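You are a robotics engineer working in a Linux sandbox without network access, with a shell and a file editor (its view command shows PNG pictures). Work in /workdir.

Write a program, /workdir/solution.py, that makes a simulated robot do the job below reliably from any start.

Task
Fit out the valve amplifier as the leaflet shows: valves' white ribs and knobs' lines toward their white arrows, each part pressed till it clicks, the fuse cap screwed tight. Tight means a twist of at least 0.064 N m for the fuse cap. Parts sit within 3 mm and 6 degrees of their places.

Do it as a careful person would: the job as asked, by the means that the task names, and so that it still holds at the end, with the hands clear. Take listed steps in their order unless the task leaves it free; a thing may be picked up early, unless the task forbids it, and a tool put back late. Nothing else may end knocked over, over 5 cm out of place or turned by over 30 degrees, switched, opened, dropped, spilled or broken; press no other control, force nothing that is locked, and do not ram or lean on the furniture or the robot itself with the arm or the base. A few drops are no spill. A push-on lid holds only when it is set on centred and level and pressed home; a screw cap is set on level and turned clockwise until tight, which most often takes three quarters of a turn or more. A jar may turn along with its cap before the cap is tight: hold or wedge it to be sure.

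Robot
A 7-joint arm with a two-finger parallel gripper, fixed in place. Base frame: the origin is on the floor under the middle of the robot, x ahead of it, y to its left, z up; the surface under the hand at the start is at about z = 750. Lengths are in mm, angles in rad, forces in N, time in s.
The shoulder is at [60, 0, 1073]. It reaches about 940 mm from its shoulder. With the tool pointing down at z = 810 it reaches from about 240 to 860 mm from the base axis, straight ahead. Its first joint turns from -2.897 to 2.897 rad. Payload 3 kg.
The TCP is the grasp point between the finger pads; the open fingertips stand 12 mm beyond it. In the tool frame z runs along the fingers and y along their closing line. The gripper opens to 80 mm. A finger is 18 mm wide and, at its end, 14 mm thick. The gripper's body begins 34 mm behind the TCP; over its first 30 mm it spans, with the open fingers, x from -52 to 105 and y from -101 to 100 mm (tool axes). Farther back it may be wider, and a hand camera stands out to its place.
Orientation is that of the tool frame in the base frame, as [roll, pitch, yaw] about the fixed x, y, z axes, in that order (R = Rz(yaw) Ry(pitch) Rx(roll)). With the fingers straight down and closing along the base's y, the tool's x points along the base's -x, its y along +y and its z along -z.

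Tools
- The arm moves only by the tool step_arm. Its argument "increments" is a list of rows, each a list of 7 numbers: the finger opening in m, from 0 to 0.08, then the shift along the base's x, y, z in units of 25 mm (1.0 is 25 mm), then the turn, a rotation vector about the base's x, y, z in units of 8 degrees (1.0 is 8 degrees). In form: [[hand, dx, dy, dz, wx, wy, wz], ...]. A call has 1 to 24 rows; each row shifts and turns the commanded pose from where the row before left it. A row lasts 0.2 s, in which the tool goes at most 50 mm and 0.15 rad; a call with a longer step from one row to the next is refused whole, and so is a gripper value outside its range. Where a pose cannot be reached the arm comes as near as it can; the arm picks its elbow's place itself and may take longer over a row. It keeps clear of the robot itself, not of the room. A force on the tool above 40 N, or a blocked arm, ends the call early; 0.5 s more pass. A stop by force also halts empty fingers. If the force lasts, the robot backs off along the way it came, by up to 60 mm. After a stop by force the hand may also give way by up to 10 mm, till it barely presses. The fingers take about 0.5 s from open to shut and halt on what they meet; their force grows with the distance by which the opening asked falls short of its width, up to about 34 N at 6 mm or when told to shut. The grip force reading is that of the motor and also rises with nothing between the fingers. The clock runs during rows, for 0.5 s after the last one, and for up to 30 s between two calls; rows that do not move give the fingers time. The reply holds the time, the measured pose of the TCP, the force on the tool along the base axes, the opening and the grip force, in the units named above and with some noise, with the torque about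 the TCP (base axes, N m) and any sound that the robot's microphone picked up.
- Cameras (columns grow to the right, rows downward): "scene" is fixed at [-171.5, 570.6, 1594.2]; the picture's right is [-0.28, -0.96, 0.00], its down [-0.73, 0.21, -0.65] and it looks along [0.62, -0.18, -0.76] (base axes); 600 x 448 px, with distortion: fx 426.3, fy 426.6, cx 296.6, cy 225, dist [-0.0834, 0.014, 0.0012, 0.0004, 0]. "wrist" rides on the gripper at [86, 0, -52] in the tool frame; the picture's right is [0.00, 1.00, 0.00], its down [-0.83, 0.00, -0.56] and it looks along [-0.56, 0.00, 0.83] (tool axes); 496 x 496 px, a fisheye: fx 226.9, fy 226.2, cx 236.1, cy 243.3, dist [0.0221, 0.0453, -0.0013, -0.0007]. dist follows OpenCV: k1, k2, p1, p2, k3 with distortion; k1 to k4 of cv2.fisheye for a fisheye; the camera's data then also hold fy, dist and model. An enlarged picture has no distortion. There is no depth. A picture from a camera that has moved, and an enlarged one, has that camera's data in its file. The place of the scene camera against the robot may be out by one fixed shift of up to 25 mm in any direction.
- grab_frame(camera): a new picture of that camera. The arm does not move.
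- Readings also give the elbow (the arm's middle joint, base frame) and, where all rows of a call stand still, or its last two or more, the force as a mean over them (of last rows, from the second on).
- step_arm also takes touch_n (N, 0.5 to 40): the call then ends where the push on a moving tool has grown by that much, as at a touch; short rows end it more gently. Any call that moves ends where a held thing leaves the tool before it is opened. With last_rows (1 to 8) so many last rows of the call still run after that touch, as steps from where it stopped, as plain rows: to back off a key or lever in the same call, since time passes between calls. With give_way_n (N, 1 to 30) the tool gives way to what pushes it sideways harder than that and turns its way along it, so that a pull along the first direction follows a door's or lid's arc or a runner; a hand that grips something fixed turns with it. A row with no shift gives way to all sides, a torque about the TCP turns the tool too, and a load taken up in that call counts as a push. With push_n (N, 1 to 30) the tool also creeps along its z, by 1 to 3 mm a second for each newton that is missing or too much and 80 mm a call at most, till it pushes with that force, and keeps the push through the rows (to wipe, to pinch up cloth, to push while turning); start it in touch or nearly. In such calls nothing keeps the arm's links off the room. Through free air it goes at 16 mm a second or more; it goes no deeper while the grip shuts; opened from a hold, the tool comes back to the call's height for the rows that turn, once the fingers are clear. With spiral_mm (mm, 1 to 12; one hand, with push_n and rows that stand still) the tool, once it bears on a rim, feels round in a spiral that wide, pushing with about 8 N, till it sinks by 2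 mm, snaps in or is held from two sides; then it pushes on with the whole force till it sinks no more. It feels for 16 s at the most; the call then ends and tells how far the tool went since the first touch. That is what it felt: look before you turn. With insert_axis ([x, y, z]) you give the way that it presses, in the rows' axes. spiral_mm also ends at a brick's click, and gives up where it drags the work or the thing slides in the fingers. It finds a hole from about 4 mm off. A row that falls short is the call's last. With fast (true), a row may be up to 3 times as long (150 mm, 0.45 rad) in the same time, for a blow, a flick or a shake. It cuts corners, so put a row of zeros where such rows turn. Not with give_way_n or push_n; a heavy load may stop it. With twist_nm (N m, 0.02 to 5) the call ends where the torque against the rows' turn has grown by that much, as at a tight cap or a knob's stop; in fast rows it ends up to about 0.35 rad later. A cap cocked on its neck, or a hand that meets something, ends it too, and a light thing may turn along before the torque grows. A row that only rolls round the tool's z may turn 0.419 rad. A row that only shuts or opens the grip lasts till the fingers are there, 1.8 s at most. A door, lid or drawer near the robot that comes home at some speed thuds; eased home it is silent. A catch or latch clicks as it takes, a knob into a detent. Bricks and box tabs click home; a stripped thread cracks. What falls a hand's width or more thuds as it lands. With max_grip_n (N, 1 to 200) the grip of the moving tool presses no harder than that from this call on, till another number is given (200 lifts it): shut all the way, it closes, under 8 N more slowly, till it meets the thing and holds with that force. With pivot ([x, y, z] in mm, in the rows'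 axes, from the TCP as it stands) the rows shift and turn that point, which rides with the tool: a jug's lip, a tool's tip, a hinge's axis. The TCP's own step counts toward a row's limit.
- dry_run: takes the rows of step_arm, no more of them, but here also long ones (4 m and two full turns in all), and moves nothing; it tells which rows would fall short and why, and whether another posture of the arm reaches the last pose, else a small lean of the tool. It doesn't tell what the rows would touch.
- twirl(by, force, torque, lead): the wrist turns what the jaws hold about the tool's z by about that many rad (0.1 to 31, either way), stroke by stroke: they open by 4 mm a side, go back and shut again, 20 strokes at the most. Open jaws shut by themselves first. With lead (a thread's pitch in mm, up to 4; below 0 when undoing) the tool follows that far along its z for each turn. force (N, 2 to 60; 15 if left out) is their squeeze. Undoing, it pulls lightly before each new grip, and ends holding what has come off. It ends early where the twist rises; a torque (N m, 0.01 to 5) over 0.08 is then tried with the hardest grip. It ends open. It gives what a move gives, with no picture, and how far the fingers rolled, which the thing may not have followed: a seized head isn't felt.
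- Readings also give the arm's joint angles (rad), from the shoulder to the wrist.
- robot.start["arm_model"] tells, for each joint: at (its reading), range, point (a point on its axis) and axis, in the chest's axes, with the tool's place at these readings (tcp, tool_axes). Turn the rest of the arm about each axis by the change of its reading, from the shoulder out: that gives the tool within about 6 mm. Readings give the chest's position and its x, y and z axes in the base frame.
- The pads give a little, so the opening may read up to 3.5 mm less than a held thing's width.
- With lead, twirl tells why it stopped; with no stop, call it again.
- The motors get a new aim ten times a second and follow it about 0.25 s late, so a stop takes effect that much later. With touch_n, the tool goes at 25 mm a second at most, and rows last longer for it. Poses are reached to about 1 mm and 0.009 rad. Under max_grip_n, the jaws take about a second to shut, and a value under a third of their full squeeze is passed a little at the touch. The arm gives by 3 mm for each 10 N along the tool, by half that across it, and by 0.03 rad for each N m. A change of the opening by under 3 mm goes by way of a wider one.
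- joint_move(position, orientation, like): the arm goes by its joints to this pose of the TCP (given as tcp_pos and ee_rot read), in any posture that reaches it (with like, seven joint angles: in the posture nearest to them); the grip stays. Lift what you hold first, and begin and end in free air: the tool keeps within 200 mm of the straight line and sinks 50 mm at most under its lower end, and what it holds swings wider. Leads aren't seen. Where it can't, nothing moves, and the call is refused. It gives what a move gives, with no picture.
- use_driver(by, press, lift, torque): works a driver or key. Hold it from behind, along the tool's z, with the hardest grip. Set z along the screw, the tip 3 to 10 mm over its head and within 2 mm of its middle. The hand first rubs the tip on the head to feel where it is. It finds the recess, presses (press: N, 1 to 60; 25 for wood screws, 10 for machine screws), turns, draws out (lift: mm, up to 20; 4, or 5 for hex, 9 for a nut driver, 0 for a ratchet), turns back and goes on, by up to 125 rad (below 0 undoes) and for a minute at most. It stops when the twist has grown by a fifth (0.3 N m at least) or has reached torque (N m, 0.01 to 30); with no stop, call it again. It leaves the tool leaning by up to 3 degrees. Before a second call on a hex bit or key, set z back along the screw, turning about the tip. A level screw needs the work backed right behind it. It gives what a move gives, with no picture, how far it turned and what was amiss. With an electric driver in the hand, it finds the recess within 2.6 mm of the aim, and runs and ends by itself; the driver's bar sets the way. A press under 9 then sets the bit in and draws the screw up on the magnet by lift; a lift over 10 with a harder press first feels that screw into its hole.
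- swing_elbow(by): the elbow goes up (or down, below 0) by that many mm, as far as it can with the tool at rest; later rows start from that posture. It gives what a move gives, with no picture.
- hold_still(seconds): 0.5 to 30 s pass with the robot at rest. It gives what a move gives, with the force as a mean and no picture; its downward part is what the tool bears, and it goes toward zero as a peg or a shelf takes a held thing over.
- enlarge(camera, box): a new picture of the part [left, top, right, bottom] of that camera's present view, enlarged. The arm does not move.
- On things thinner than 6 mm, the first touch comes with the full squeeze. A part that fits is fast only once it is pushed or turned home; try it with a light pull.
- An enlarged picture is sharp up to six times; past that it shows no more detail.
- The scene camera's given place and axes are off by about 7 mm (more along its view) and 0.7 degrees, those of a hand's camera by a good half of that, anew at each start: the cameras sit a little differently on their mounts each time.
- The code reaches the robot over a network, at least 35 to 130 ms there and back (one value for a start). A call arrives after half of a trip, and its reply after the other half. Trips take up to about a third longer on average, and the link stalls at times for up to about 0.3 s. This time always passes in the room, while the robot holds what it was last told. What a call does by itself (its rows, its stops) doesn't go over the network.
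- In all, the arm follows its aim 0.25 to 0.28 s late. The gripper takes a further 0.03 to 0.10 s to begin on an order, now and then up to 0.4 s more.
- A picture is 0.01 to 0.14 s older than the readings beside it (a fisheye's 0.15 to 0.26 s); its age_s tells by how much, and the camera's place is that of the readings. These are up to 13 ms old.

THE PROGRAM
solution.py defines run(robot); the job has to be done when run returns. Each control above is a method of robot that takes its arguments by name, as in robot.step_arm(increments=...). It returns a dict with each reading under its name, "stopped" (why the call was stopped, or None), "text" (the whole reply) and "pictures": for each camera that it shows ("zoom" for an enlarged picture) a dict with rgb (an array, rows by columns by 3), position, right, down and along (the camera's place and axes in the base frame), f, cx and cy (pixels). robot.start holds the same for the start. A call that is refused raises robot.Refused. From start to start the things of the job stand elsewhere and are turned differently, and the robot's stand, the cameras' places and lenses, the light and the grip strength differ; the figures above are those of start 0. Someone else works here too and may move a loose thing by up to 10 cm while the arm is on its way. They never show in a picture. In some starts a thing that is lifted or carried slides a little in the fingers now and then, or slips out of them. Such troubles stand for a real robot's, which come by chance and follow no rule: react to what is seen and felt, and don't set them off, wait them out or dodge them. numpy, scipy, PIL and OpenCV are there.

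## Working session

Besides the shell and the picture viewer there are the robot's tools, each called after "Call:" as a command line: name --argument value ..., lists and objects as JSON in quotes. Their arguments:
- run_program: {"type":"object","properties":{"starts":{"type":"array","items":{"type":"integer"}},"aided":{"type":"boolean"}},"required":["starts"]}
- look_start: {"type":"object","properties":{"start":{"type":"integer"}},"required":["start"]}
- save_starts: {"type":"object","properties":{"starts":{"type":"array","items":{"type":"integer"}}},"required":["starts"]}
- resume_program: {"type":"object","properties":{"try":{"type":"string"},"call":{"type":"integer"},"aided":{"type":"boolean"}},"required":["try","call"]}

Start 0 reads:
t: 0.0
tcp_pos: [510.6, 201.9, 1037.4]
ee_rot: [3.141, 0.0, 3.141]
contact_force: [-0.2, -0.8, 0.0]
wrist_torque: [0.0, -0.01, 0.01]
opening: 79.8
gripper_force: 0.1
joint angles: [0.417, -0.12, 0.003, 2.302, 0.0, 0.962, 0.421]
elbow: [102.4, 17.2, 1394.0]
chest position: [-0.1, 0.1, 1073.0]
chest axes: [[1.0, 0.0004, 0.0], [-0.0004, 1.0, 0.0], [0.0, 0.0, 1.0]]
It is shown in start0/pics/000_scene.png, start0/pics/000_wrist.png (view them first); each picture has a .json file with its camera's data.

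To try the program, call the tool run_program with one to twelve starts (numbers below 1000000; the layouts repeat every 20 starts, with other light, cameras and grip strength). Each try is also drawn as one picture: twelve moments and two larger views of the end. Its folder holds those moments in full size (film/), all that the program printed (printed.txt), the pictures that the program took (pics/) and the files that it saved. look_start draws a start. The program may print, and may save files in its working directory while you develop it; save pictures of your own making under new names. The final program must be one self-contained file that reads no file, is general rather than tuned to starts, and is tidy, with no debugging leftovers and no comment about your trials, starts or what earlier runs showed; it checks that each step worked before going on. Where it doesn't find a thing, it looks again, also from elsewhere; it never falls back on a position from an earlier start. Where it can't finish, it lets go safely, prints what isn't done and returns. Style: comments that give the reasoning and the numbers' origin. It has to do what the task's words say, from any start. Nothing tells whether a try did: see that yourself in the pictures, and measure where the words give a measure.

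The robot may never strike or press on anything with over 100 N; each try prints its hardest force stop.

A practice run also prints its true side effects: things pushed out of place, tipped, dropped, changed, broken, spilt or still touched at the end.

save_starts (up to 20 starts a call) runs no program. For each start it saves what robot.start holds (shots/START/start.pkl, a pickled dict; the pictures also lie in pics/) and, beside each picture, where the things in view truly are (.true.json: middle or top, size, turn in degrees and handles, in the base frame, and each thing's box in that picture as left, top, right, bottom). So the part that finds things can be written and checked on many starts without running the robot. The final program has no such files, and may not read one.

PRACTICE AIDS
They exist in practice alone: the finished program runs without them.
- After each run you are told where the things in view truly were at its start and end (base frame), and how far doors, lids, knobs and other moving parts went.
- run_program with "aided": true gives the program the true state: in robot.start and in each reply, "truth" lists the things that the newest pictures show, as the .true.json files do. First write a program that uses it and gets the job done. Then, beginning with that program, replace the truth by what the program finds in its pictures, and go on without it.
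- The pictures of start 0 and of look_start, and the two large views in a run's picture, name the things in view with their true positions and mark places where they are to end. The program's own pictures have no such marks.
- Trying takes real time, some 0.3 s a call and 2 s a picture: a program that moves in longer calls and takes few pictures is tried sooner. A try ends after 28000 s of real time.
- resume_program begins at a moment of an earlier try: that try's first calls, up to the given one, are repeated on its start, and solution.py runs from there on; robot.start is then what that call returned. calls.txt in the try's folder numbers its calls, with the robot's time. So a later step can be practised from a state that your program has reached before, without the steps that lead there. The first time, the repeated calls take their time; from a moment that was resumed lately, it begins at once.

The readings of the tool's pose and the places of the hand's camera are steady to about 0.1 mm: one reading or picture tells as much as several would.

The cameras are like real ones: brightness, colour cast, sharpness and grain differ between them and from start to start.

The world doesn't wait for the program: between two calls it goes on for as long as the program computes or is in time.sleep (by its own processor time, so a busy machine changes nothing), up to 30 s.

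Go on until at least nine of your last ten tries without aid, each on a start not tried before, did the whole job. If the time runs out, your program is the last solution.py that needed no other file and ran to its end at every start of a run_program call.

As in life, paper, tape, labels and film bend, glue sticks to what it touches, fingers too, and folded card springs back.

```bash
cd /workdir; ls -laR . | head -50; for f in start0/pics/*.json; do echo $f; cat $f; echo; done; nproc; free -g; python3 -c "import cv2, scipy, numpy; print(cv2.__version__, scipy.__version__, numpy.__version__)"
```

```text
.:
total 16
drwxr-xr-x  4 agent agent 4096 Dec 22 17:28 .
drwxr-xr-x 22 root  root  4096 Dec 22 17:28 ..
drwxr-xr-x  2 agent agent 4096 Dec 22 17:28 pics
drwxr-xr-x  3 agent agent 4096 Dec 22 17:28 start0

./pics:
total 8
drwxr-xr-x 2 agent agent 4096 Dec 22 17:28 .
drwxr-xr-x 4 agent agent 4096 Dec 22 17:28 ..

./start0:
total 12
drwxr-xr-x 3 agent agent 4096 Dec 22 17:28 .
drwxr-xr-x 4 agent agent 4096 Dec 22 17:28 ..
drwxr-xr-x 2 agent agent 4096 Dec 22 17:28 pics

./start0/pics:
total 704
drwxr-xr-x 2 agent agent   4096 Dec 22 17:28 .
drwxr-xr-x 3 agent agent   4096 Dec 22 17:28 ..
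-rw-r--r-- 1 agent agent    270 Jan  1  1970 000_scene.json
-rw-r--r-- 1 agent agent 408272 Jan  1  1970 000_scene.png
-rw-r--r-- 1 agent agent    268 Jan  1  1970 000_wrist.json
-rw-r--r-- 1 agent agent 291854 Jan  1  1970 000_wrist.png
start0/pics/000_scene.json
{"position": [-171.5, 570.6, 1594.2], "right": [-0.28, -0.96, 0.0], "down": [-0.7294, 0.2127, -0.6502], "along": [0.6242, -0.182, -0.7598], "f": 426.3, "cx": 296.6, "cy": 225.0, "fy": 426.6, "dist": [-0.0834, 0.014, 0.0012, 0.0004, 0], "model": "radial", "age_s": 0.056}
start0/pics/000_wrist.json
{"position": [424.3, 201.6, 1088.7], "right": [-0.0004, 1.0, -0.0003], "down": [0.8267, 0.0004, 0.5626], "along": [0.5626, 0.0, -0.8267], "f": 226.9, "cx": 236.1, "cy": 243.3, "fy": 226.2, "dist": [0.0221, 0.0453, -0.0013, -0.0007], "model": "fisheye", "age_s": 0.227}
2
               total        used        free      shared  buff/cache   available
Mem:               3           0           3           0           0           3
Swap:              0           0           0
4.12.0 1.16.1 2.3.5
```

View /workdir/start0/pics/000_scene.png

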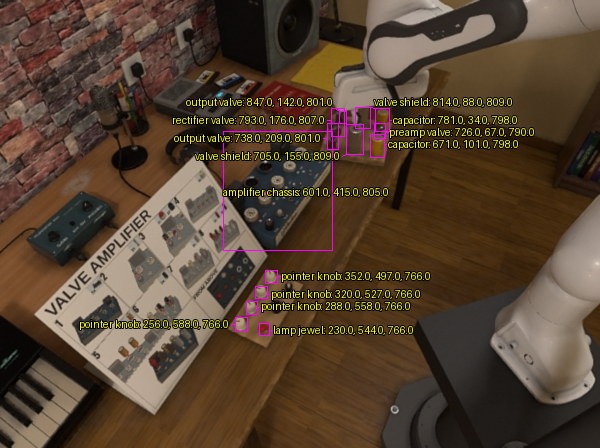

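View /workdir/start0/pics/000_wrist.png

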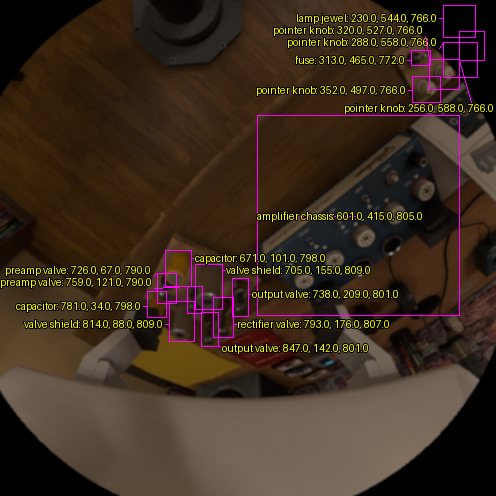

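Call:
save_starts --starts '[0,1,2,3,4,5,6,7,8,9,10,11,12,13,14,15,16,17,18,19]'

```text
shots/0: start.pkl, pics/000_scene.true.json, pics/000_wrist.true.json
shots/1: start.pkl, pics/000_scene.true.json, pics/000_wrist.true.json
shots/2: start.pkl, pics/000_scene.true.json, pics/000_wrist.true.json
shots/3: start.pkl, pics/000_scene.true.json, pics/000_wrist.true.json
shots/4: start.pkl, pics/000_scene.true.json, pics/000_wrist.true.json
shots/5: start.pkl, pics/000_scene.true.json, pics/000_wrist.true.json
shots/6: start.pkl, pics/000_scene.true.json, pics/000_wrist.true.json
shots/7: start.pkl, pics/000_scene.true.json, pics/000_wrist.true.json
shots/8: start.pkl, pics/000_scene.true.json, pics/000_wrist.true.json
shots/9: start.pkl, pics/000_scene.true.json, pics/000_wrist.true.json
shots/10: start.pkl, pics/000_scene.true.json, pics/000_wrist.true.json
shots/11: start.pkl, pics/000_scene.true.json, pics/000_wrist.true.json
shots/12: start.pkl, pics/000_scene.true.json, pics/000_wrist.true.json
shots/13: start.pkl, pics/000_scene.true.json, pics/000_wrist.true.json
shots/14: start.pkl, pics/000_scene.true.json, pics/000_wrist.true.json
shots/15: start.pkl, pics/000_scene.true.json, pics/000_wrist.true.json
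shots/16: start.pkl, pics/000_scene.true.json, pics/000_wrist.true.json
shots/17: start.pkl, pics/000_scene.true.json, pics/000_wrist.true.json
shots/18: start.pkl, pics/000_scene.true.json, pics/000_wrist.true.json
shots/19: start.pkl, pics/000_scene.true.json, pics/000_wrist.true.json
```

```bash
cd /workdir; ls -R shots/0; cat shots/0/pics/000_scene.true.json; echo; cat shots/0/pics/000_wrist.true.json; python3 -c "
import pickle
d=pickle.load(open('shots/0/start.pkl','rb'))
for k,v in d.items():
    if k=='pictures':
        for c,p in v.items():
            print(c,{a:(b if a!='rgb' else b.shape) for a,b in p.items()})
    else: print(k,v)
"
```

```text
shots/0:
pics
start.pkl

shots/0/pics:
000_scene.json
000_scene.png
000_scene.true.json
000_wrist.json
000_wrist.png
000_wrist.true.json
{"time_s": 0.0, "things": [{"name": "amplifier chassis", "centre": [601.0, 415.0, 805.0], "size": [320.0, 170.0, 110.0], "yaw": -45.0, "tilt": 0, "foot_top_z": [750.0, 860.0], "box": [223, 131, 332, 250]}, {"name": "fuse", "centre": [313.0, 465.0, 772.0], "size": [6.0, 6.0, 32.0], "yaw": -43.0, "tilt": 0, "foot_top_z": [756.0, 788.0]}, {"name": "rectifier valve", "centre": [793.0, 176.0, 807.0], "size": [38.0, 38.0, 102.0], "yaw": -6.0, "tilt": 0, "foot_top_z": [756.0, 858.0], "box": [331, 108, 344, 136]}, {"name": "output valve", "centre": [738.0, 209.0, 801.0], "size": [30.0, 31.0, 90.0], "yaw": -51.0, "tilt": 0, "foot_top_z": [756.0, 846.0], "box": [327, 123, 338, 149]}, {"name": "output valve", "centre": [847.0, 142.0, 801.0], "size": [30.0, 31.0, 90.0], "yaw": 4.0, "tilt": 0, "foot_top_z": [756.0, 846.0], "box": [339, 111, 346, 123]}, {"name": "preamp valve", "centre": [759.0, 121.0, 790.0], "size": [30.0, 31.0, 69.0], "yaw": -61.0, "tilt": 0, "foot_top_z": [756.0, 825.0]}, {"name":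 "preamp valve", "centre": [726.0, 67.0, 790.0], "size": [30.0, 31.0, 69.0], "yaw": -16.0, "tilt": 0, "foot_top_z": [756.0, 825.0], "box": [374, 123, 385, 138]}, {"name": "valve shield", "centre": [705.0, 155.0, 809.0], "size": [39.0, 39.0, 78.0], "yaw": -31.0, "tilt": 0, "foot_top_z": [770.0, 848.0], "box": [346, 124, 363, 154]}, {"name": "capacitor", "centre": [671.0, 101.0, 798.0], "size": [34.0, 34.0, 57.0], "yaw": -31.0, "tilt": 0, "foot_top_z": [770.0, 827.0], "box": [370, 134, 384, 157]}, {"name": "valve shield", "centre": [814.0, 88.0, 809.0], "size": [39.0, 39.0, 78.0], "yaw": -31.0, "tilt": 0, "foot_top_z": [770.0, 848.0], "box": [355, 107, 370, 128]}, {"name": "capacitor", "centre": [781.0, 34.0, 798.0], "size": [34.0, 34.0, 57.0], "yaw": -31.0, "tilt": 0, "foot_top_z": [770.0, 827.0], "box": [375, 108, 389, 131]}, {"name": "pointer knob", "centre": [256.0, 588.0, 766.0], "size": [24.0, 24.0, 20.0], "yaw": -13.0, "tilt": 0, "foot_top_z": [756.0, 775.0], "box": [235, 317, 247, 331]}, {"name": "pointer knob", "centre": [288.0, 558.0, 766.0], "size": [24.0, 24.0, 20.0], "yaw": -68.0, "tilt": 0, "foot_top_z": [756.0, 775.0], "box": [246, 301, 257, 314]}, {"name": "pointer knob", "centre": [320.0, 527.0, 766.0], "size": [24.0, 24.0, 20.0], "yaw": -33.0, "tilt": 0, "foot_top_z": [756.0, 775.0], "box": [255, 286, 267, 298]}, {"name": "pointer knob", "centre": [352.0, 497.0, 766.0], "size": [24.0, 24.0, 20.0], "yaw": -88.0, "tilt": 0, "foot_top_z": [756.0, 775.0], "box": [265, 270, 277, 283]}, {"name": "lamp jewel", "centre": [230.0, 544.0, 766.0], "size": [19.0, 19.0, 20.0], "yaw": -43.0, "tilt": 0, "foot_top_z": [756.0, 776.0], "box": [259, 323, 269, 335]}]}
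{"time_s": 0.0, "things": [{"name": "amplifier chassis", "centre": [601.0, 415.0, 805.0], "size": [320.0, 170.0, 110.0], "yaw": -45.0, "tilt": 0, "foot_top_z": [750.0, 860.0], "box": [257, 115, 459, 315]}, {"name": "fuse", "centre": [313.0, 465.0, 772.0], "size": [6.0, 6.0, 32.0], "yaw": -43.0, "tilt": 0, "foot_top_z": [756.0, 788.0], "box": [411, 50, 430, 65]}, {"name": "rectifier valve", "centre": [793.0, 176.0, 807.0], "size": [38.0, 38.0, 102.0], "yaw": -6.0, "tilt": 0, "foot_top_z": [756.0, 858.0], "box": [213, 297, 233, 337]}, {"name": "output valve", "centre": [738.0, 209.0, 801.0], "size": [30.0, 31.0, 90.0], "yaw": -51.0, "tilt": 0, "foot_top_z": [756.0, 846.0], "box": [232, 278, 248, 316]}, {"name": "output valve", "centre": [847.0, 142.0, 801.0], "size": [30.0, 31.0, 90.0], "yaw": 4.0, "tilt": 0, "foot_top_z": [756.0, 846.0], "box": [201, 312, 218, 346]}, {"name": "preamp valve", "centre": [759.0, 121.0, 790.0], "size": [30.0, 31.0, 69.0], "yaw": -61.0, "tilt": 0, "foot_top_z": [756.0, 825.0], "box": [187, 286, 202, 313]}, {"name": "preamp valve", "centre": [726.0, 67.0, 790.0], "size": [30.0, 31.0, 69.0], "yaw": -16.0, "tilt": 0, "foot_top_z": [756.0, 825.0], "box": [157, 273, 176, 303]}, {"name": "valve shield", "centre": [705.0, 155.0, 809.0], "size": [39.0, 39.0, 78.0], "yaw": -31.0, "tilt": 0, "foot_top_z": [770.0, 848.0], "box": [195, 264, 222, 309]}, {"name": "capacitor", "centre": [671.0, 101.0, 798.0], "size": [34.0, 34.0, 57.0], "yaw": -31.0, "tilt": 0, "foot_top_z": [770.0, 827.0], "box": [165, 250, 191, 286]}, {"name": "valve shield", "centre": [814.0, 88.0, 809.0], "size": [39.0, 39.0, 78.0], "yaw": -31.0, "tilt": 0, "foot_top_z": [770.0, 848.0], "box": [169, 301, 194, 341]}, {"name": "capacitor", "centre": [781.0, 34.0, 798.0], "size": [34.0, 34.0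, 57.0], "yaw": -31.0, "tilt": 0, "foot_top_z": [770.0, 827.0], "box": [147, 291, 166, 317]}, {"name": "pointer knob", "centre": [256.0, 588.0, 766.0], "size": [24.0, 24.0, 20.0], "yaw": -13.0, "tilt": 0, "foot_top_z": [756.0, 775.0], "box": [459, 31, 484, 60]}, {"name": "pointer knob", "centre": [288.0, 558.0, 766.0], "size": [24.0, 24.0, 20.0], "yaw": -68.0, "tilt": 0, "foot_top_z": [756.0, 775.0], "box": [443, 42, 477, 77]}, {"name": "pointer knob", "centre": [320.0, 527.0, 766.0], "size": [24.0, 24.0, 20.0], "yaw": -33.0, "tilt": 0, "foot_top_z": [756.0, 775.0], "box": [429, 59, 459, 89]}, {"name": "pointer knob", "centre": [352.0, 497.0, 766.0], "size": [24.0, 24.0, 20.0], "yaw": -88.0, "tilt": 0, "foot_top_z": [756.0, 775.0], "box": [412, 76, 440, 102]}, {"name": "lamp jewel", "centre": [230.0, 544.0, 766.0], "size": [19.0, 19.0, 20.0], "yaw": -43.0, "tilt": 0, "foot_top_z": [756.0, 776.0], "box": [443, 5, 475, 37]}]}stopped None
text t: 0.0
tcp_pos: [510.6, 201.9, 1037.4]
ee_rot: [3.141, 0.0, 3.141]
contact_force: [-0.2, -0.8, 0.0]
wrist_torque: [0.0, -0.01, 0.01]
opening: 79.8
gripper_force: 0.1
joint angles: [0.417, -0.12, 0.003, 2.302, 0.0, 0.962, 0.421]
elbow: [102.4, 17.2, 1394.0]
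chest position: [-0.1, 0.1, 1073.0]
chest axes: [[1.0, 0.0004, 0.0], [-0.0004, 1.0, 0.0], [0.0, 0.0, 1.0]]
t 0.0
tcp_pos [510.6, 201.9, 1037.4]
ee_rot [3.141, 0.0, 3.141]
contact_force [-0.2, -0.8, 0.0]
wrist_torque [0.0, -0.01, 0.01]
opening 79.8
gripper_force 0.1
joint angles [0.417, -0.12, 0.003, 2.302, 0.0, 0.962, 0.421]
elbow [102.4, 17.2, 1394.0]
chest position [-0.1, 0.1, 1073.0]
chest axes [[1.0, 0.0004, 0.0], [-0.0004, 1.0, 0.0], [0.0, 0.0, 1.0]]
scene {'position': array([-171.5,  570.6, 1594.2]), 'right': array([-0.28, -0.96,  0.  ]), 'down': array([-0.7294,  0.2127, -0.6502]), 'along': array([ 0.6242, -0.182 , -0.7598]), 'f': 426.3, 'cx': 296.6, 'cy': 225.0, 'fy': 426.6, 'dist': array([-0.0834,  0.014 ,  0.0012,  0.0004,  0.    ]), 'model': 'radial', 'age_s': 0.056, 'rgb': (448, 600, 3)}
wrist {'position': array([ 424.3,  201.6, 1088.7]), 'right': array([-4.e-04,  1.e+00, -3.e-04]), 'down': array([8.267e-01, 4.000e-04, 5.626e-01]), 'along': array([ 0.5626,  0.    , -0.8267]), 'f': 226.9, 'cx': 236.1, 'cy': 243.3, 'fy': 226.2, 'dist': array([ 0.0221,  0.0453, -0.0013, -0.0007]), 'model': 'fisheye', 'age_s': 0.227, 'rgb': (496, 496, 3)}
arm_model {'at': [0.41713, -0.12113, 0.00367, 2.30174, 0.00052, 0.96098, 0.4201], 'range': [[-2.86234, 2.86234], [-1.72788, 1.72788], [-2.86234, 2.86234], [0.10472, 3.03687], [-2.86234, 2.86234], [-0.57596, 3.12414], [-3.64774, 2.07694]], 'point': [[60.0, 0.0, 0.0], [60.0, 0.0, 0.0], [25.1, -15.5, 313.7], [99.9, 18.0, 323.7], [430.3, 165.8, 171.4], [430.3, 165.8, 171.4], [510.7, 201.7, 64.4]], 'axis': [[0.0, 0.0, 1.0], [-0.4052, 0.9142, 0.0], [-0.1104, -0.0489, 0.9927], [-0.4085, 0.9128, -0.0004], [0.7483, 0.3346, -0.5727], [-0.4082, 0.9129, -0.0001], [0.0, -0.0001, -1.0]], 'slides': [False, False, False, False, False, False, False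], 'tcp': [510.7, 201.7, -35.6], 'tool_axes': [[-1.0, -0.0004, 0.0], [-0.0004, 1.0, -0.0001], [0.0, -0.0001, -1.0]]}
```

```bash
cd /workdir; python3 -c "
import cv2, numpy as np
ims=[cv2.imread(f'shots/{i}/pics/000_scene.png') for i in range(20)]
print([i.shape for i in ims])
ims=[cv2.resize(i,(600,448)) for i in ims]
for k in range(0,20,6):
    s=ims[k:k+6]
    while len(s)<6: s.append(np.zeros_like(ims[0]))
    cv2.imwrite(f'/tmp/m{k}.png',np.vstack([np.hstack(s[:3]),np.hstack(s[3:])]))
"
python3 - <<'E'
import json,pickle
for i in range(20):
    d=pickle.load(open(f'/workdir/shots/{i}/start.pkl','rb'))
    T={}
    for c in ('scene','wrist'):
        for t in json.load(open(f'/workdir/shots/{i}/pics/000_{c}.true.json'))['things']:
            T[(t['name'],tuple(t['centre']))]=t
    print('---',i,d['tcp_pos'],d['ee_rot'],d['pictures']['scene']['position'],d['chest position'])
    for k,t in sorted(T.items()):
        print('   ',t['name'],t['centre'],t['size'],t['yaw'],t['foot_top_z'], {a:b for a,b in t.items() if a not in('name','centre','size','yaw','foot_top_z','box','tilt')} or '') if i<3 or t['name'].startswith('amp') else None
E
```

```text
[(448, 600, 3), (448, 600, 3), (448, 600, 3), (448, 600, 3), (448, 600, 3), (448, 600, 3), (448, 600, 3), (448, 600, 3), (448, 600, 3), (448, 600, 3), (448, 600, 3), (448, 600, 3), (448, 600, 3), (448, 600, 3), (448, 600, 3), (448, 600, 3), (448, 600, 3), (448, 600, 3), (448, 600, 3), (448, 600, 3)]
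--- 0 [510.6, 201.9, 1037.4] [3.141, 0.0, 3.141] [-171.5  570.6 1594.2] [-0.1, 0.1, 1073.0]
    amplifier chassis [601.0, 415.0, 805.0] [320.0, 170.0, 110.0] -45.0 [750.0, 860.0] 
    capacitor [671.0, 101.0, 798.0] [34.0, 34.0, 57.0] -31.0 [770.0, 827.0] 
    capacitor [781.0, 34.0, 798.0] [34.0, 34.0, 57.0] -31.0 [770.0, 827.0] 
    fuse [313.0, 465.0, 772.0] [6.0, 6.0, 32.0] -43.0 [756.0, 788.0] 
    lamp jewel [230.0, 544.0, 766.0] [19.0, 19.0, 20.0] -43.0 [756.0, 776.0] 
    output valve [738.0, 209.0, 801.0] [30.0, 31.0, 90.0] -51.0 [756.0, 846.0] 
    output valve [847.0, 142.0, 801.0] [30.0, 31.0, 90.0] 4.0 [756.0, 846.0] 
    pointer knob [256.0, 588.0, 766.0] [24.0, 24.0, 20.0] -13.0 [756.0, 775.0] 
    pointer knob [288.0, 558.0, 766.0] [24.0, 24.0, 20.0] -68.0 [756.0, 775.0] 
    pointer knob [320.0, 527.0, 766.0] [24.0, 24.0, 20.0] -33.0 [756.0, 775.0] 
    pointer knob [352.0, 497.0, 766.0] [24.0, 24.0, 20.0] -88.0 [756.0, 775.0] 
    preamp valve [726.0, 67.0, 790.0] [30.0, 31.0, 69.0] -16.0 [756.0, 825.0] 
    preamp valve [759.0, 121.0, 790.0] [30.0, 31.0, 69.0] -61.0 [756.0, 825.0] 
    rectifier valve [793.0, 176.0, 807.0] [38.0, 38.0, 102.0] -6.0 [756.0, 858.0] 
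    valve shield [705.0, 155.0, 809.0] [39.0, 39.0, 78.0] -31.0 [770.0, 848.0] 
    valve shield [814.0, 88.0, 809.0] [39.0, 39.0, 78.0] -31.0 [770.0, 848.0] 
--- 1 [519.8, -139.2, 1123.7] [3.142, 0.0, -3.141] [-680.8  468.2 1557.7] [-0.1, 0.1, 1073.0]
    amplifier chassis [612.0, 398.0, 805.0] [320.0, 170.0, 110.0] -46.0 [750.0, 860.0] 
    capacitor [700.0, 82.0, 798.0] [34.0, 34.0, 57.0] -26.0 [770.0, 827.0] 
    capacitor [814.0, 25.0, 798.0] [34.0, 34.0, 57.0] -26.0 [770.0, 827.0] 
    fuse [336.0, 419.0, 772.0] [6.0, 6.0, 32.0] -45.0 [756.0, 788.0] 
    lamp jewel [254.0, 500.0, 766.0] [19.0, 19.0, 20.0] -45.0 [756.0, 776.0] 
    output valve [756.0, 196.0, 801.0] [30.0, 31.0, 90.0] -46.0 [756.0, 846.0] 
    output valve [871.0, 139.0, 801.0] [30.0, 31.0, 90.0] 9.0 [756.0, 846.0] 
    pointer knob [282.0, 544.0, 766.0] [24.0, 24.0, 20.0] -15.0 [756.0, 775.0] 
    pointer knob [313.0, 513.0, 766.0] [24.0, 24.0, 20.0] -70.0 [756.0, 775.0] 
    pointer knob [344.0, 482.0, 766.0] [24.0, 24.0, 20.0] -35.0 [756.0, 775.0] 
    pointer knob [376.0, 451.0, 766.0] [24.0, 24.0, 20.0] -90.0 [756.0, 775.0] 
    preamp valve [757.0, 53.0, 790.0] [30.0, 31.0, 69.0] -11.0 [756.0, 825.0] 
    preamp valve [785.0, 110.0, 790.0] [30.0, 31.0, 69.0] -56.0 [756.0, 825.0] 
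    rectifier valve [814.0, 168.0, 807.0] [38.0, 38.0, 102.0] -1.0 [756.0, 858.0] 
    valve shield [728.0, 139.0, 809.0] [39.0, 39.0, 78.0] -26.0 [770.0, 848.0] 
    valve shield [843.0, 82.0, 809.0] [39.0, 39.0, 78.0] -26.0 [770.0, 848.0] 
--- 2 [430.1, -97.1, 1121.9] [-3.141, 0.0, -3.141] [-152.1  411.6 1706.7] [-0.0, 0.3, 1072.8]
    amplifier chassis [562.0, 360.0, 805.0] [320.0, 170.0, 110.0] -56.0 [750.0, 860.0] 
    capacitor [709.0, 158.0, 798.0] [34.0, 34.0, 57.0] -72.0 [770.0, 827.0] 
    capacitor [748.0, 36.0, 798.0] [34.0, 34.0, 57.0] -72.0 [770.0, 827.0] 
    fuse [302.0, 444.0, 772.0] [6.0, 6.0, 32.0] -53.0 [756.0, 788.0] 
    lamp jewel [234.0, 537.0, 766.0] [19.0, 19.0, 20.0] -53.0 [756.0, 776.0] 
    output valve [830.0, 197.0, 801.0] [30.0, 31.0, 90.0] -92.0 [756.0, 846.0] 
    output valve [870.0, 75.0, 801.0] [30.0, 31.0, 90.0] -37.0 [756.0, 846.0] 
    pointer knob [267.0, 575.0, 766.0] [24.0, 24.0, 20.0] -23.0 [756.0, 775.0] 
    pointer knob [293.0, 540.0, 766.0] [24.0, 24.0, 20.0] -78.0 [756.0, 775.0] 
    pointer knob [320.0, 505.0, 766.0] [24.0, 24.0, 20.0] -43.0 [756.0, 775.0] 
    pointer knob [346.0, 469.0, 766.0] [24.0, 24.0, 20.0] -98.0 [756.0, 775.0] 
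    preamp valve [728.0, 97.0, 790.0] [30.0, 31.0, 69.0] -57.0 [756.0, 825.0] 
    preamp valve [789.0, 117.0, 790.0] [30.0, 31.0, 69.0] -102.0 [756.0, 825.0] 
    rectifier valve [851.0, 136.0, 807.0] [38.0, 38.0, 102.0] -47.0 [756.0, 858.0] 
    valve shield [770.0, 177.0, 809.0] [39.0, 39.0, 78.0] -72.0 [770.0, 848.0] 
    valve shield [809.0, 56.0, 809.0] [39.0, 39.0, 78.0] -72.0 [770.0, 848.0] 
--- 3 [172.7, 445.4, 1028.3] [-3.141, 0.0, 3.141] [ 557.8 -411.7 1473.1] [0.1, 0.1, 1073.0]
    amplifier chassis [578.0, 385.0, 805.0] [320.0, 170.0, 110.0] -47.0 [750.0, 860.0] 
--- 4 [492.6, 56.7, 1068.2] [-3.142, 0.0, -3.142] [-252.5  509.4 1574.4] [0.1, 0.0, 1073.0]
    amplifier chassis [571.0, 372.0, 805.0] [320.0, 170.0, 110.0] -45.0 [750.0, 860.0] 
--- 5 [414.2, 252.9, 1032.8] [-3.141, 0.0, -3.141] [ 141.4  173.2 1795.7] [-0.1, 0.2, 1072.9]
    amplifier chassis [566.0, 376.0, 805.0] [320.0, 170.0, 110.0] -40.0 [750.0, 860.0] 
--- 6 [216.8, 482.6, 1105.7] [3.141, 0.0, -3.141] [-382.1  424.8 1382.2] [-0.2, 0.0, 1072.8]
    amplifier chassis [561.0, 345.0, 805.0] [320.0, 170.0, 110.0] -43.0 [750.0, 860.0] 
--- 7 [193.4, 435.8, 1016.5] [3.142, 0.0, -3.142] [-445.8  554.9 1848.3] [-0.0, 0.1, 1072.9]
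    amplifier chassis [579.0, 395.0, 805.0] [320.0, 170.0, 110.0] -42.0 [750.0, 860.0] 
--- 8 [396.3, -95.7, 1066.8] [-3.141, 0.0, -3.141] [-262.6  474.3 1605.2] [-0.1, 0.0, 1073.1]
    amplifier chassis [563.0, 384.0, 805.0] [320.0, 170.0, 110.0] -44.0 [750.0, 860.0] 
--- 9 [198.9, 396.8, 1103.2] [-3.142, 0.0, 3.142] [-344.7  427.9 1452.4] [0.0, -0.1, 1073.1]
    amplifier chassis [554.0, 362.0, 805.0] [320.0, 170.0, 110.0] -51.0 [750.0, 860.0] 
--- 10 [472.6, 109.2, 1029.3] [-3.141, 0.0, -3.142] [-528.   697.8 1697.4] [-0.1, 0.1, 1073.0]
    amplifier chassis [592.0, 414.0, 805.0] [320.0, 170.0, 110.0] -45.0 [750.0, 860.0] 
--- 11 [170.4, 433.9, 1094.9] [3.142, 0.0, 3.142] [ 435.4 -310.3 1586.6] [0.0, 0.0, 1072.9]
    amplifier chassis [575.0, 386.0, 805.0] [320.0, 170.0, 110.0] -49.0 [750.0, 860.0] 
--- 12 [393.7, 116.8, 1107.0] [-3.142, 0.0, -3.141] [-545.2  646.7 1704.4] [0.0, -0.1, 1073.0]
    amplifier chassis [551.0, 363.0, 805.0] [320.0, 170.0, 110.0] -40.0 [750.0, 860.0] 
--- 13 [428.5, 6.7, 1106.9] [-3.141, 0.0, -3.141] [-309.   413.6 1517.9] [0.1, -0.1, 1073.0]
    amplifier chassis [559.0, 380.0, 805.0] [320.0, 170.0, 110.0] -46.0 [750.0, 860.0] 
--- 14 [146.8, 432.0, 1085.9] [3.141, 0.0, -3.14] [-700.8  376.6 1569.8] [-0.1, 0.2, 1073.0]
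    amplifier chassis [569.0, 353.0, 805.0] [320.0, 170.0, 110.0] -46.0 [750.0, 860.0] 
--- 15 [190.3, 497.1, 1060.2] [3.142, 0.0, -3.14] [ 581.3 -413.6 1518.4] [-0.1, -0.2, 1073.1]
    amplifier chassis [567.0, 359.0, 805.0] [320.0, 170.0, 110.0] -39.0 [750.0, 860.0] 
--- 16 [440.8, 164.1, 1016.2] [3.142, 0.0, -3.141] [-335.1  520.6 1417.3] [0.0, 0.0, 1072.8]
    amplifier chassis [568.0, 382.0, 805.0] [320.0, 170.0, 110.0] -41.0 [750.0, 860.0] 
--- 17 [506.5, -19.4, 1066.6] [3.141, 0.0, 3.141] [-187.7  451.3 1615. ] [-0.0, -0.0, 1073.0]
    amplifier chassis [605.0, 396.0, 805.0] [320.0, 170.0, 110.0] -48.0 [750.0, 860.0] 
--- 18 [327.1, 358.2, 1112.6] [3.141, 0.0, -3.142] [-230.7  504.5 1559.6] [-0.1, 0.0, 1073.1]
    amplifier chassis [598.0, 396.0, 805.0] [320.0, 170.0, 110.0] -49.0 [750.0, 860.0] 
--- 19 [387.4, 280.4, 1087.8] [-3.141, 0.0, 3.142] [-767.4  625.5 1286.8] [0.1, 0.0, 1072.9]
    amplifier chassis [558.0, 365.0, 805.0] [320.0, 170.0, 110.0] -46.0 [750.0, 860.0] 
```

View /tmp/m0.png

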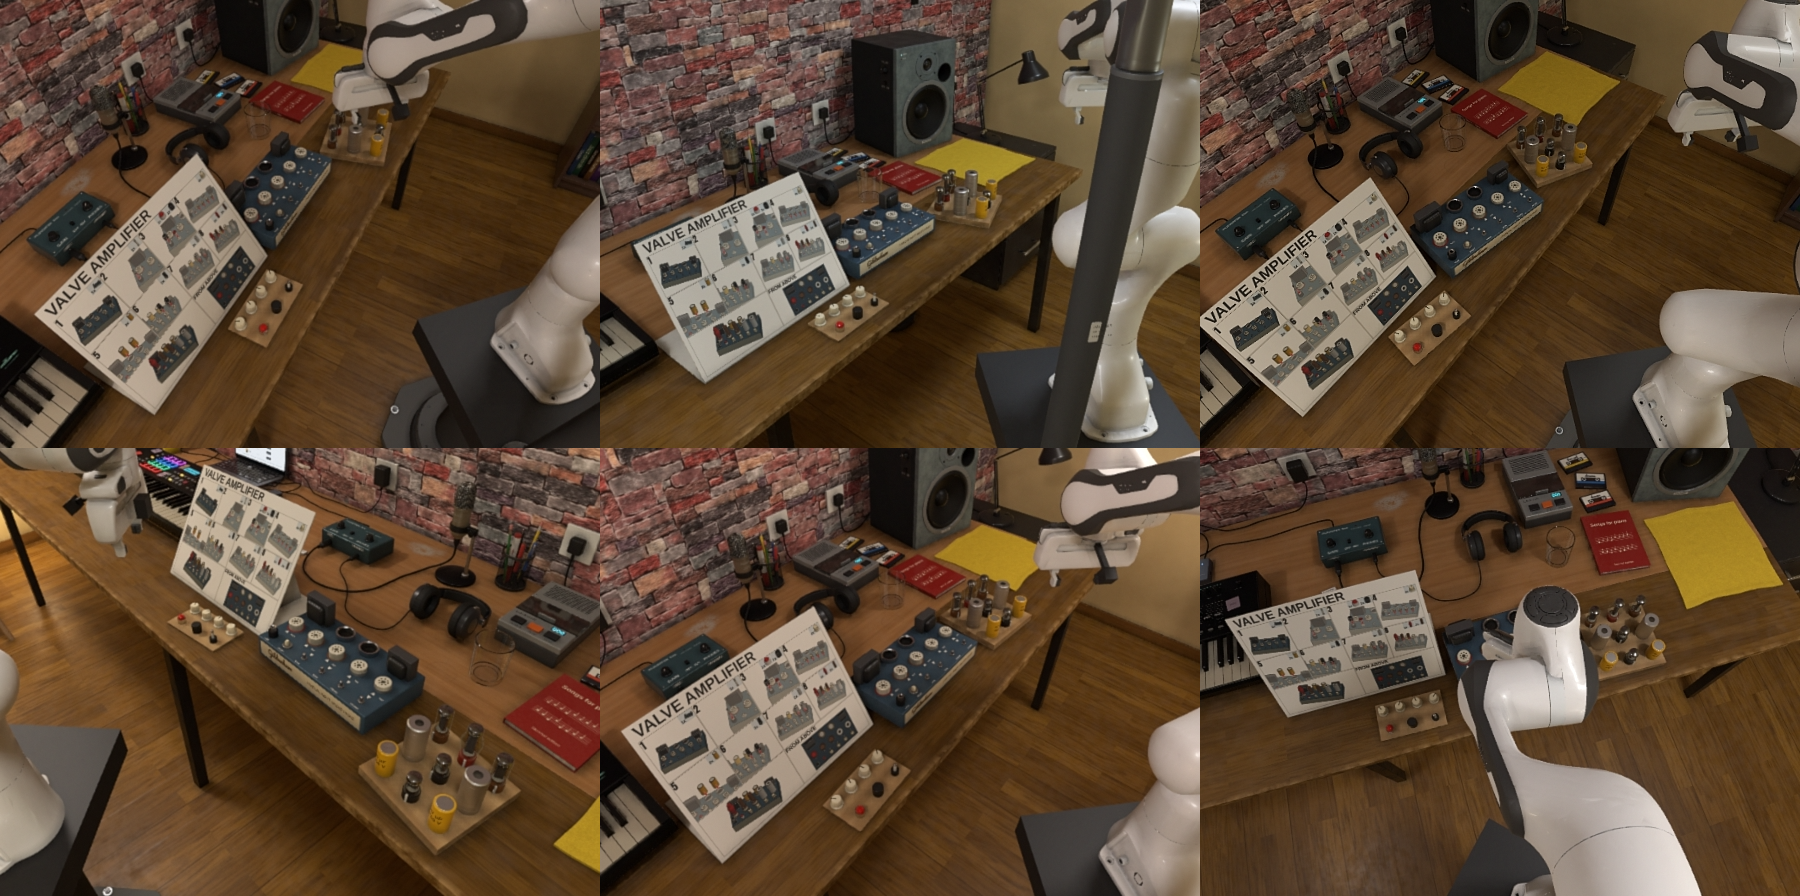

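```bash
cd /workdir; cat > solution.py <<'E'
import numpy as np, cv2, pickle
def run(robot):
    print(robot.start.keys())
    print(robot.start.get('truth'))
    boxes=[[20,160,290,400],[30,220,170,360],[110,170,250,310],[80,280,220,420],[150,220,290,360],[220,160,350,290],[310,140,410,240],[195,270,300,350]]
    for b in boxes:
        r=robot.enlarge(camera='scene',box=b)
        print(r['text'])
        print({k:(v if k!='rgb' else v.shape) for k,v in r['pictures']['zoom'].items()})
E
```

```text
(no output)
```

Call:
run_program --starts '[1]' --aided true

```text
start 1: the program ran to its end; ended at 1 s after 8 calls; force stops 0; side effects: none; picture: runs/002_start1/film.png
truly, at the start (base frame, mm): amplifier chassis middle [612.0, 398.0, 805.0], turned -46.0 degrees; fuse middle [336.0, 419.0, 772.0], turned -45.0 degrees; rectifier valve middle [814.0, 168.0, 807.0], turned -1.0 degrees; output valve middle [756.0, 196.0, 801.0], turned -46.0 degrees; output valve middle [871.0, 139.0, 801.0], turned 9.0 degrees; preamp valve middle [785.0, 110.0, 790.0], turned -56.0 degrees; preamp valve middle [757.0, 53.0, 790.0], turned -11.0 degrees; valve shield middle [728.0, 139.0, 809.0], turned -26.0 degrees; capacitor middle [700.0, 82.0, 798.0], turned -26.0 degrees; valve shield middle [843.0, 82.0, 809.0], turned -26.0 degrees; capacitor middle [814.0, 25.0, 798.0], turned -26.0 degrees; pointer knob middle [282.0, 544.0, 766.0], turned -15.0 degrees; pointer knob middle [313.0, 513.0, 766.0], turned -70.0 degrees; pointer knob middle [344.0, 482.0, 766.0], turned -35.0 degrees; pointer knob middle [376.0, 451.0, 766.0], turned -90.0 degrees; lamp jewel middle [254.0, 500.0, 766.0], turned -45.0 degrees
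truly, at the end (base frame, mm): amplifier chassis middle [612.0, 398.0, 805.0], turned -46.0 degrees; fuse middle [336.0, 419.0, 772.0], turned -45.0 degrees; rectifier valve middle [814.0, 168.0, 807.0], turned -1.0 degrees; output valve middle [756.0, 196.0, 801.0], turned -46.0 degrees; output valve middle [871.0, 139.0, 801.0], turned 9.0 degrees; preamp valve middle [785.0, 110.0, 790.0], turned -56.0 degrees; preamp valve middle [757.0, 53.0, 790.0], turned -11.0 degrees; valve shield middle [728.0, 139.0, 809.0], turned -26.0 degrees; capacitor middle [700.0, 82.0, 798.0], turned -26.0 degrees; valve shield middle [843.0, 82.0, 809.0], turned -26.0 degrees; capacitor middle [814.0, 25.0, 798.0], turned -26.0 degrees; pointer knob middle [282.0, 544.0, 766.0], turned -15.0 degrees; pointer knob middle [313.0, 513.0, 766.0], turned -70.0 degrees; pointer knob middle [344.0, 482.0, 766.0], turned -35.0 degrees; pointer knob middle [376.0, 451.0, 766.0], turned -90.0 degrees; lamp jewel middle [254.0, 500.0, 766.0], turned -45.0 degrees
: [19.0, 19.0, 20.0], 'yaw': -45.0, 'tilt': 0, 'foot_top_z': [756.0, 776.0]}]
1.81 times; it has an f, cx and cy of its own
{'position': array([-680.8,  468.2, 1557.7]), 'right': array([-0.1183, -0.993 ,  0.    ]), 'down': array([-0.497 ,  0.0592, -0.8657]), 'along': array([ 0.8597, -0.1024, -0.5005]), 'f': 1012.0, 'cx': 564.2, 'cy': 120.7, 'age_s': 0.098, 'rgb': (447, 600, 3)}
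3.12 times; it has an f, cx and cy of its own
{'position': array([-680.8,  468.2, 1557.7]), 'right': array([-0.1183, -0.993 ,  0.    ]), 'down': array([-0.497 ,  0.0592, -0.8657]), 'along': array([ 0.8597, -0.1024, -0.5005]), 'f': 1739.4, 'cx': 924.1, 'cy': 16.3, 'age_s': 0.104, 'rgb': (447, 600, 3)}
3.16 times; it has an f, cx and cy of its own
{'position': array([-680.8,  468.2, 1557.7]), 'right': array([-0.1183, -0.993 ,  0.    ]), 'down': array([-0.497 ,  0.0592, -0.8657]), 'along': array([ 0.8597, -0.1024, -0.5005]), 'f': 1761.3, 'cx': 671.5, 'cy': 175.6, 'age_s': 0.044, 'rgb': (447, 600, 3)}
3.10 times; it has an f, cx and cy of its own
{'position': array([-680.8,  468.2, 1557.7]), 'right': array([-0.1183, -0.993 ,  0.    ]), 'down': array([-0.497 ,  0.0592, -0.8657]), 'along': array([ 0.8597, -0.1024, -0.5005]), 'f': 1730.2, 'cx': 762.7, 'cy': -170.8, 'age_s': 0.087, 'rgb': (447, 600, 3)}
3.16 times; it has an f, cx and cy of its own
{'position': array([-680.8,  468.2, 1557.7]), 'right': array([-0.1183, -0.993 ,  0.    ]), 'down': array([-0.497 ,  0.0592, -0.8657]), 'along': array([ 0.8597, -0.1024, -0.5005]), 'f': 1763.4, 'cx': 544.6, 'cy': 16.0, 'age_s': 0.073, 'rgb': (447, 600, 3)}
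3.43 times; it has an f, cx and cy of its own
{'position': array([-680.8,  468.2, 1557.7]), 'right': array([-0.1183, -0.993 ,  0.    ]), 'down': array([-0.497 ,  0.0592, -0.8657]), 'along': array([ 0.8597, -0.1024, -0.5005]), 'f': 1913.9, 'cx': 340.0, 'cy': 223.5, 'age_s': 0.06, 'rgb': (447, 600, 3)}
4.45 times; it has an f, cx and cy of its own
{'position': array([-680.8,  468.2, 1557.7]), 'right': array([-0.1183, -0.993 ,  0.    ]), 'down': array([-0.497 ,  0.0592, -0.8657]), 'along': array([ 0.8597, -0.1024, -0.5005]), 'f': 2479.1, 'cx': 16.7, 'cy': 380.0, 'age_s': 0.103, 'rgb': (447, 600, 3)}
5.53 times; it has an f, cx and cy of its own
{'position': array([-680.8,  468.2, 1557.7]), 'right': array([-0.1183, -0.993 ,  0.    ]), 'down': array([-0.497 ,  0.0592, -0.8657]), 'along': array([ 0.8597, -0.1024, -0.5005]), 'f': 3085.9, 'cx': 573.5, 'cy': -248.9, 'age_s': 0.043, 'rgb': (447, 600, 3)}
```

```bash
cd /workdir; ls -R runs/002_start1; cat runs/002_start1/calls.txt; head -c 3000 runs/002_start1/printed.txt
```

```text
runs/002_start1:
calls.txt
film
film.png
pics
printed.txt
solution.py

runs/002_start1/film:
00_0s.png
01_0s.png
02_0s.png
03_0s.png
04_0s.png
05_0s.png
06_1s.png
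07_1s.png
08_1s.png
09_1s.png
10_1s.png
11_1s.png

runs/002_start1/pics:
000_scene.json
000_scene.png
000_wrist.json
000_wrist.png
001_zoom.json
001_zoom.png
002_zoom.json
002_zoom.png
003_zoom.json
003_zoom.png
004_zoom.json
004_zoom.png
005_zoom.json
005_zoom.png
006_zoom.json
006_zoom.png
007_zoom.json
007_zoom.png
008_zoom.json
008_zoom.png
1 0.1 s enlarge
2 0.2 s enlarge
3 0.4 s enlarge
4 0.5 s enlarge
5 0.6 s enlarge
6 0.7 s enlarge
7 0.8 s enlarge
8 1.0 s enlarge
dict_keys(['stopped', 'text', 't', 'tcp_pos', 'ee_rot', 'contact_force', 'wrist_torque', 'opening', 'gripper_force', 'joint angles', 'elbow', 'chest position', 'chest axes', 'truth', 'pictures', 'arm_model'])
[{'name': 'amplifier chassis', 'centre': [612.0, 398.0, 805.0], 'size': [320.0, 170.0, 110.0], 'yaw': -46.0, 'tilt': 0, 'foot_top_z': [750.0, 860.0]}, {'name': 'fuse', 'centre': [336.0, 419.0, 772.0], 'size': [6.0, 6.0, 32.0], 'yaw': -45.0, 'tilt': 0, 'foot_top_z': [756.0, 788.0]}, {'name': 'rectifier valve', 'centre': [814.0, 168.0, 807.0], 'size': [38.0, 38.0, 102.0], 'yaw': -1.0, 'tilt': 0, 'foot_top_z': [756.0, 858.0]}, {'name': 'output valve', 'centre': [756.0, 196.0, 801.0], 'size': [30.0, 31.0, 90.0], 'yaw': -46.0, 'tilt': 0, 'foot_top_z': [756.0, 846.0]}, {'name': 'output valve', 'centre': [871.0, 139.0, 801.0], 'size': [30.0, 31.0, 90.0], 'yaw': 9.0, 'tilt': 0, 'foot_top_z': [756.0, 846.0]}, {'name': 'preamp valve', 'centre': [785.0, 110.0, 790.0], 'size': [30.0, 31.0, 69.0], 'yaw': -56.0, 'tilt': 0, 'foot_top_z': [756.0, 825.0]}, {'name': 'preamp valve', 'centre': [757.0, 53.0, 790.0], 'size': [30.0, 31.0, 69.0], 'yaw': -11.0, 'tilt': 0, 'foot_top_z': [756.0, 825.0]}, {'name': 'valve shield', 'centre': [728.0, 139.0, 809.0], 'size': [39.0, 39.0, 78.0], 'yaw': -26.0, 'tilt': 0, 'foot_top_z':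 [770.0, 848.0]}, {'name': 'capacitor', 'centre': [700.0, 82.0, 798.0], 'size': [34.0, 34.0, 57.0], 'yaw': -26.0, 'tilt': 0, 'foot_top_z': [770.0, 827.0]}, {'name': 'valve shield', 'centre': [843.0, 82.0, 809.0], 'size': [39.0, 39.0, 78.0], 'yaw': -26.0, 'tilt': 0, 'foot_top_z': [770.0, 848.0]}, {'name': 'capacitor', 'centre': [814.0, 25.0, 798.0], 'size': [34.0, 34.0, 57.0], 'yaw': -26.0, 'tilt': 0, 'foot_top_z': [770.0, 827.0]}, {'name': 'pointer knob', 'centre': [282.0, 544.0, 766.0], 'size': [24.0, 24.0, 20.0], 'yaw': -15.0, 'tilt': 0, 'foot_top_z': [756.0, 775.0]}, {'name': 'pointer knob', 'centre': [313.0, 513.0, 766.0], 'size': [24.0, 24.0, 20.0], 'yaw': -70.0, 'tilt': 0, 'foot_top_z': [756.0, 775.0]}, {'name': 'pointer knob', 'centre': [344.0, 482.0, 766.0], 'size': [24.0, 24.0, 20.0], 'yaw': -35.0, 'tilt': 0, 'foot_top_z': [756.0, 775.0]}, {'name': 'pointer knob', 'centre': [376.0, 451.0, 766.0], 'size': [24.0, 24.0, 20.0], 'yaw': -90.0, 'tilt': 0, 'foot_top_z': [756.0, 775.0]}, {'name': 'lamp jewel', 'centre': [254.0, 500.0, 766.0], 'size': [19.0, 19.0, 20.0], 'yaw': -45.0, 'tilt': 0, 'foot_top_z': [756.0, 776.0]}]
1.81 times; it has an f, cx and cy of its own
{'position': array([-680.8,  468.2, 1557.7]), 'right': array([-0.1183, -0.993 ,  0.    ]), 'down': array([-0.497 ,  0.0592, -0.8657]), 'along': array([ 0.8597, -0.1024, -0.5005]), 'f': 1012.0, 'cx': 564.2, 'cy': 120.7, 'age_s': 0.098, 'rgb': (447, 600, 3)}
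3.12 times; it has an f, cx and cy of its own
{'position': array([-680.8,  468.2, 1557.7]), 'right': array([-0.1183, -0.993 ,  0.    ]), 'down': array([-0.497 ,  0.0592, -0.8657]), 'along': array([ 0.8597, -0.1024, -0.5005]), 'f
```

View /workdir/runs/002_start1/film.png

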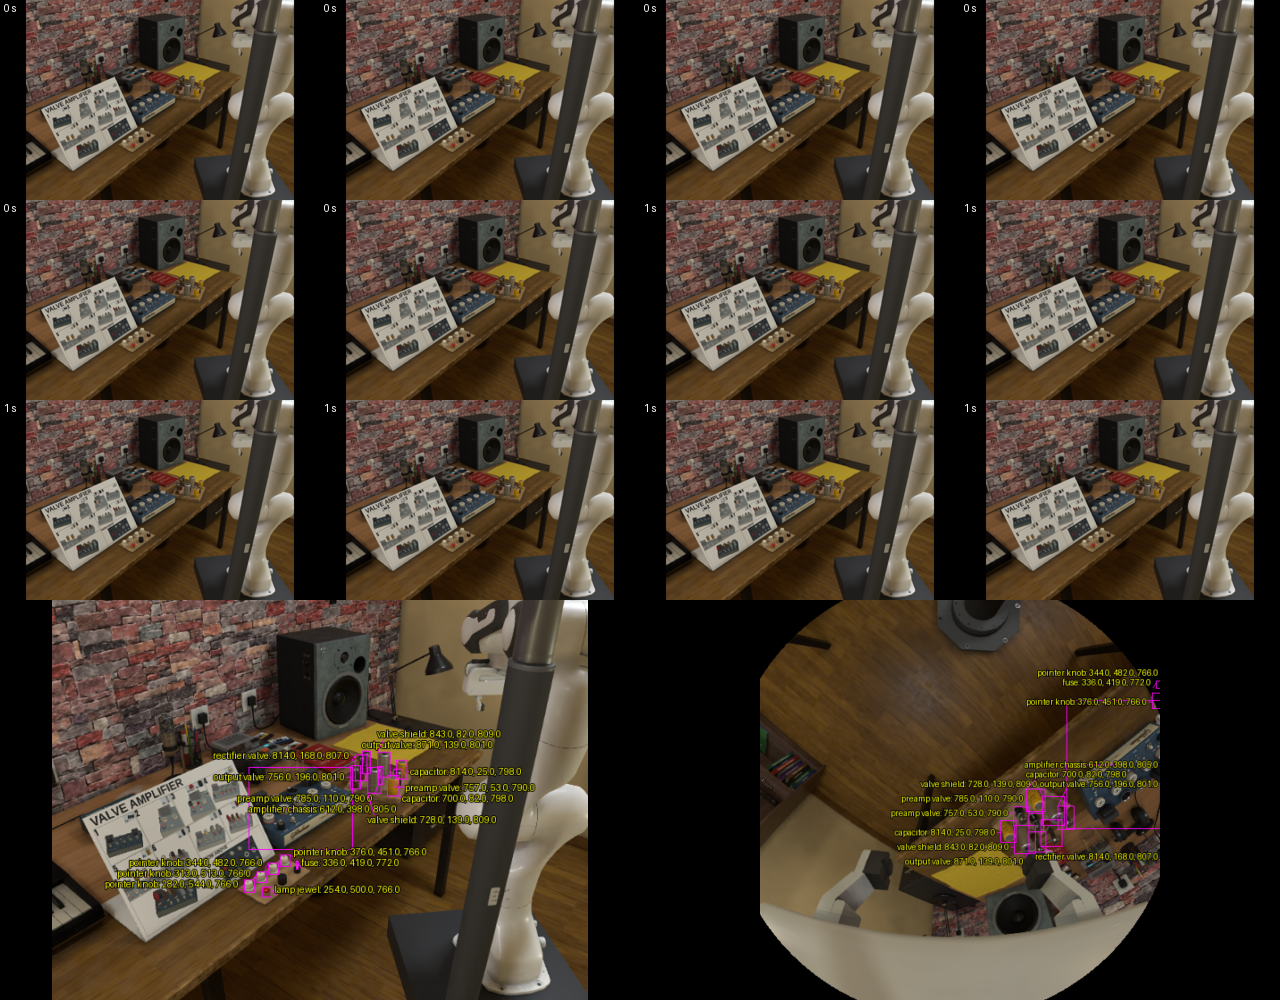

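```bash
cd /workdir; cat > mont.py <<'E'
import sys, cv2, numpy as np
def mont(files,out,cols=3,scale=1.0,gain=1.0,label=True):
    ims=[cv2.imread(f) for f in files]
    h=max(i.shape[0] for i in ims); w=max(i.shape[1] for i in ims)
    T=[]
    for f,i in zip(files,ims):
        c=np.zeros((h,w,3),np.uint8); c[:i.shape[0],:i.shape[1]]=np.clip(i.astype(float)*gain,0,255)
        c=cv2.resize(c,None,fx=scale,fy=scale,interpolation=cv2.INTER_CUBIC if scale>1 else cv2.INTER_AREA)
        if label: cv2.putText(c,f.split('/')[-1][:-4],(4,14),0,0.5,(0,255,0),1)
        T.append(c)
    while len(T)%cols: T.append(np.zeros_like(T[0]))
    cv2.imwrite(out,np.vstack([np.hstack(T[k:k+cols]) for k in range(0,len(T),cols)]))
if __name__=='__main__':
    mont(sys.argv[5:],sys.argv[1],int(sys.argv[2]),float(sys.argv[3]),float(sys.argv[4]))
E
python3 mont.py /tmp/a.png 3 1 1.2 runs/002_start1/pics/00[1-8]_zoom.png
```

```text
(no output)
```

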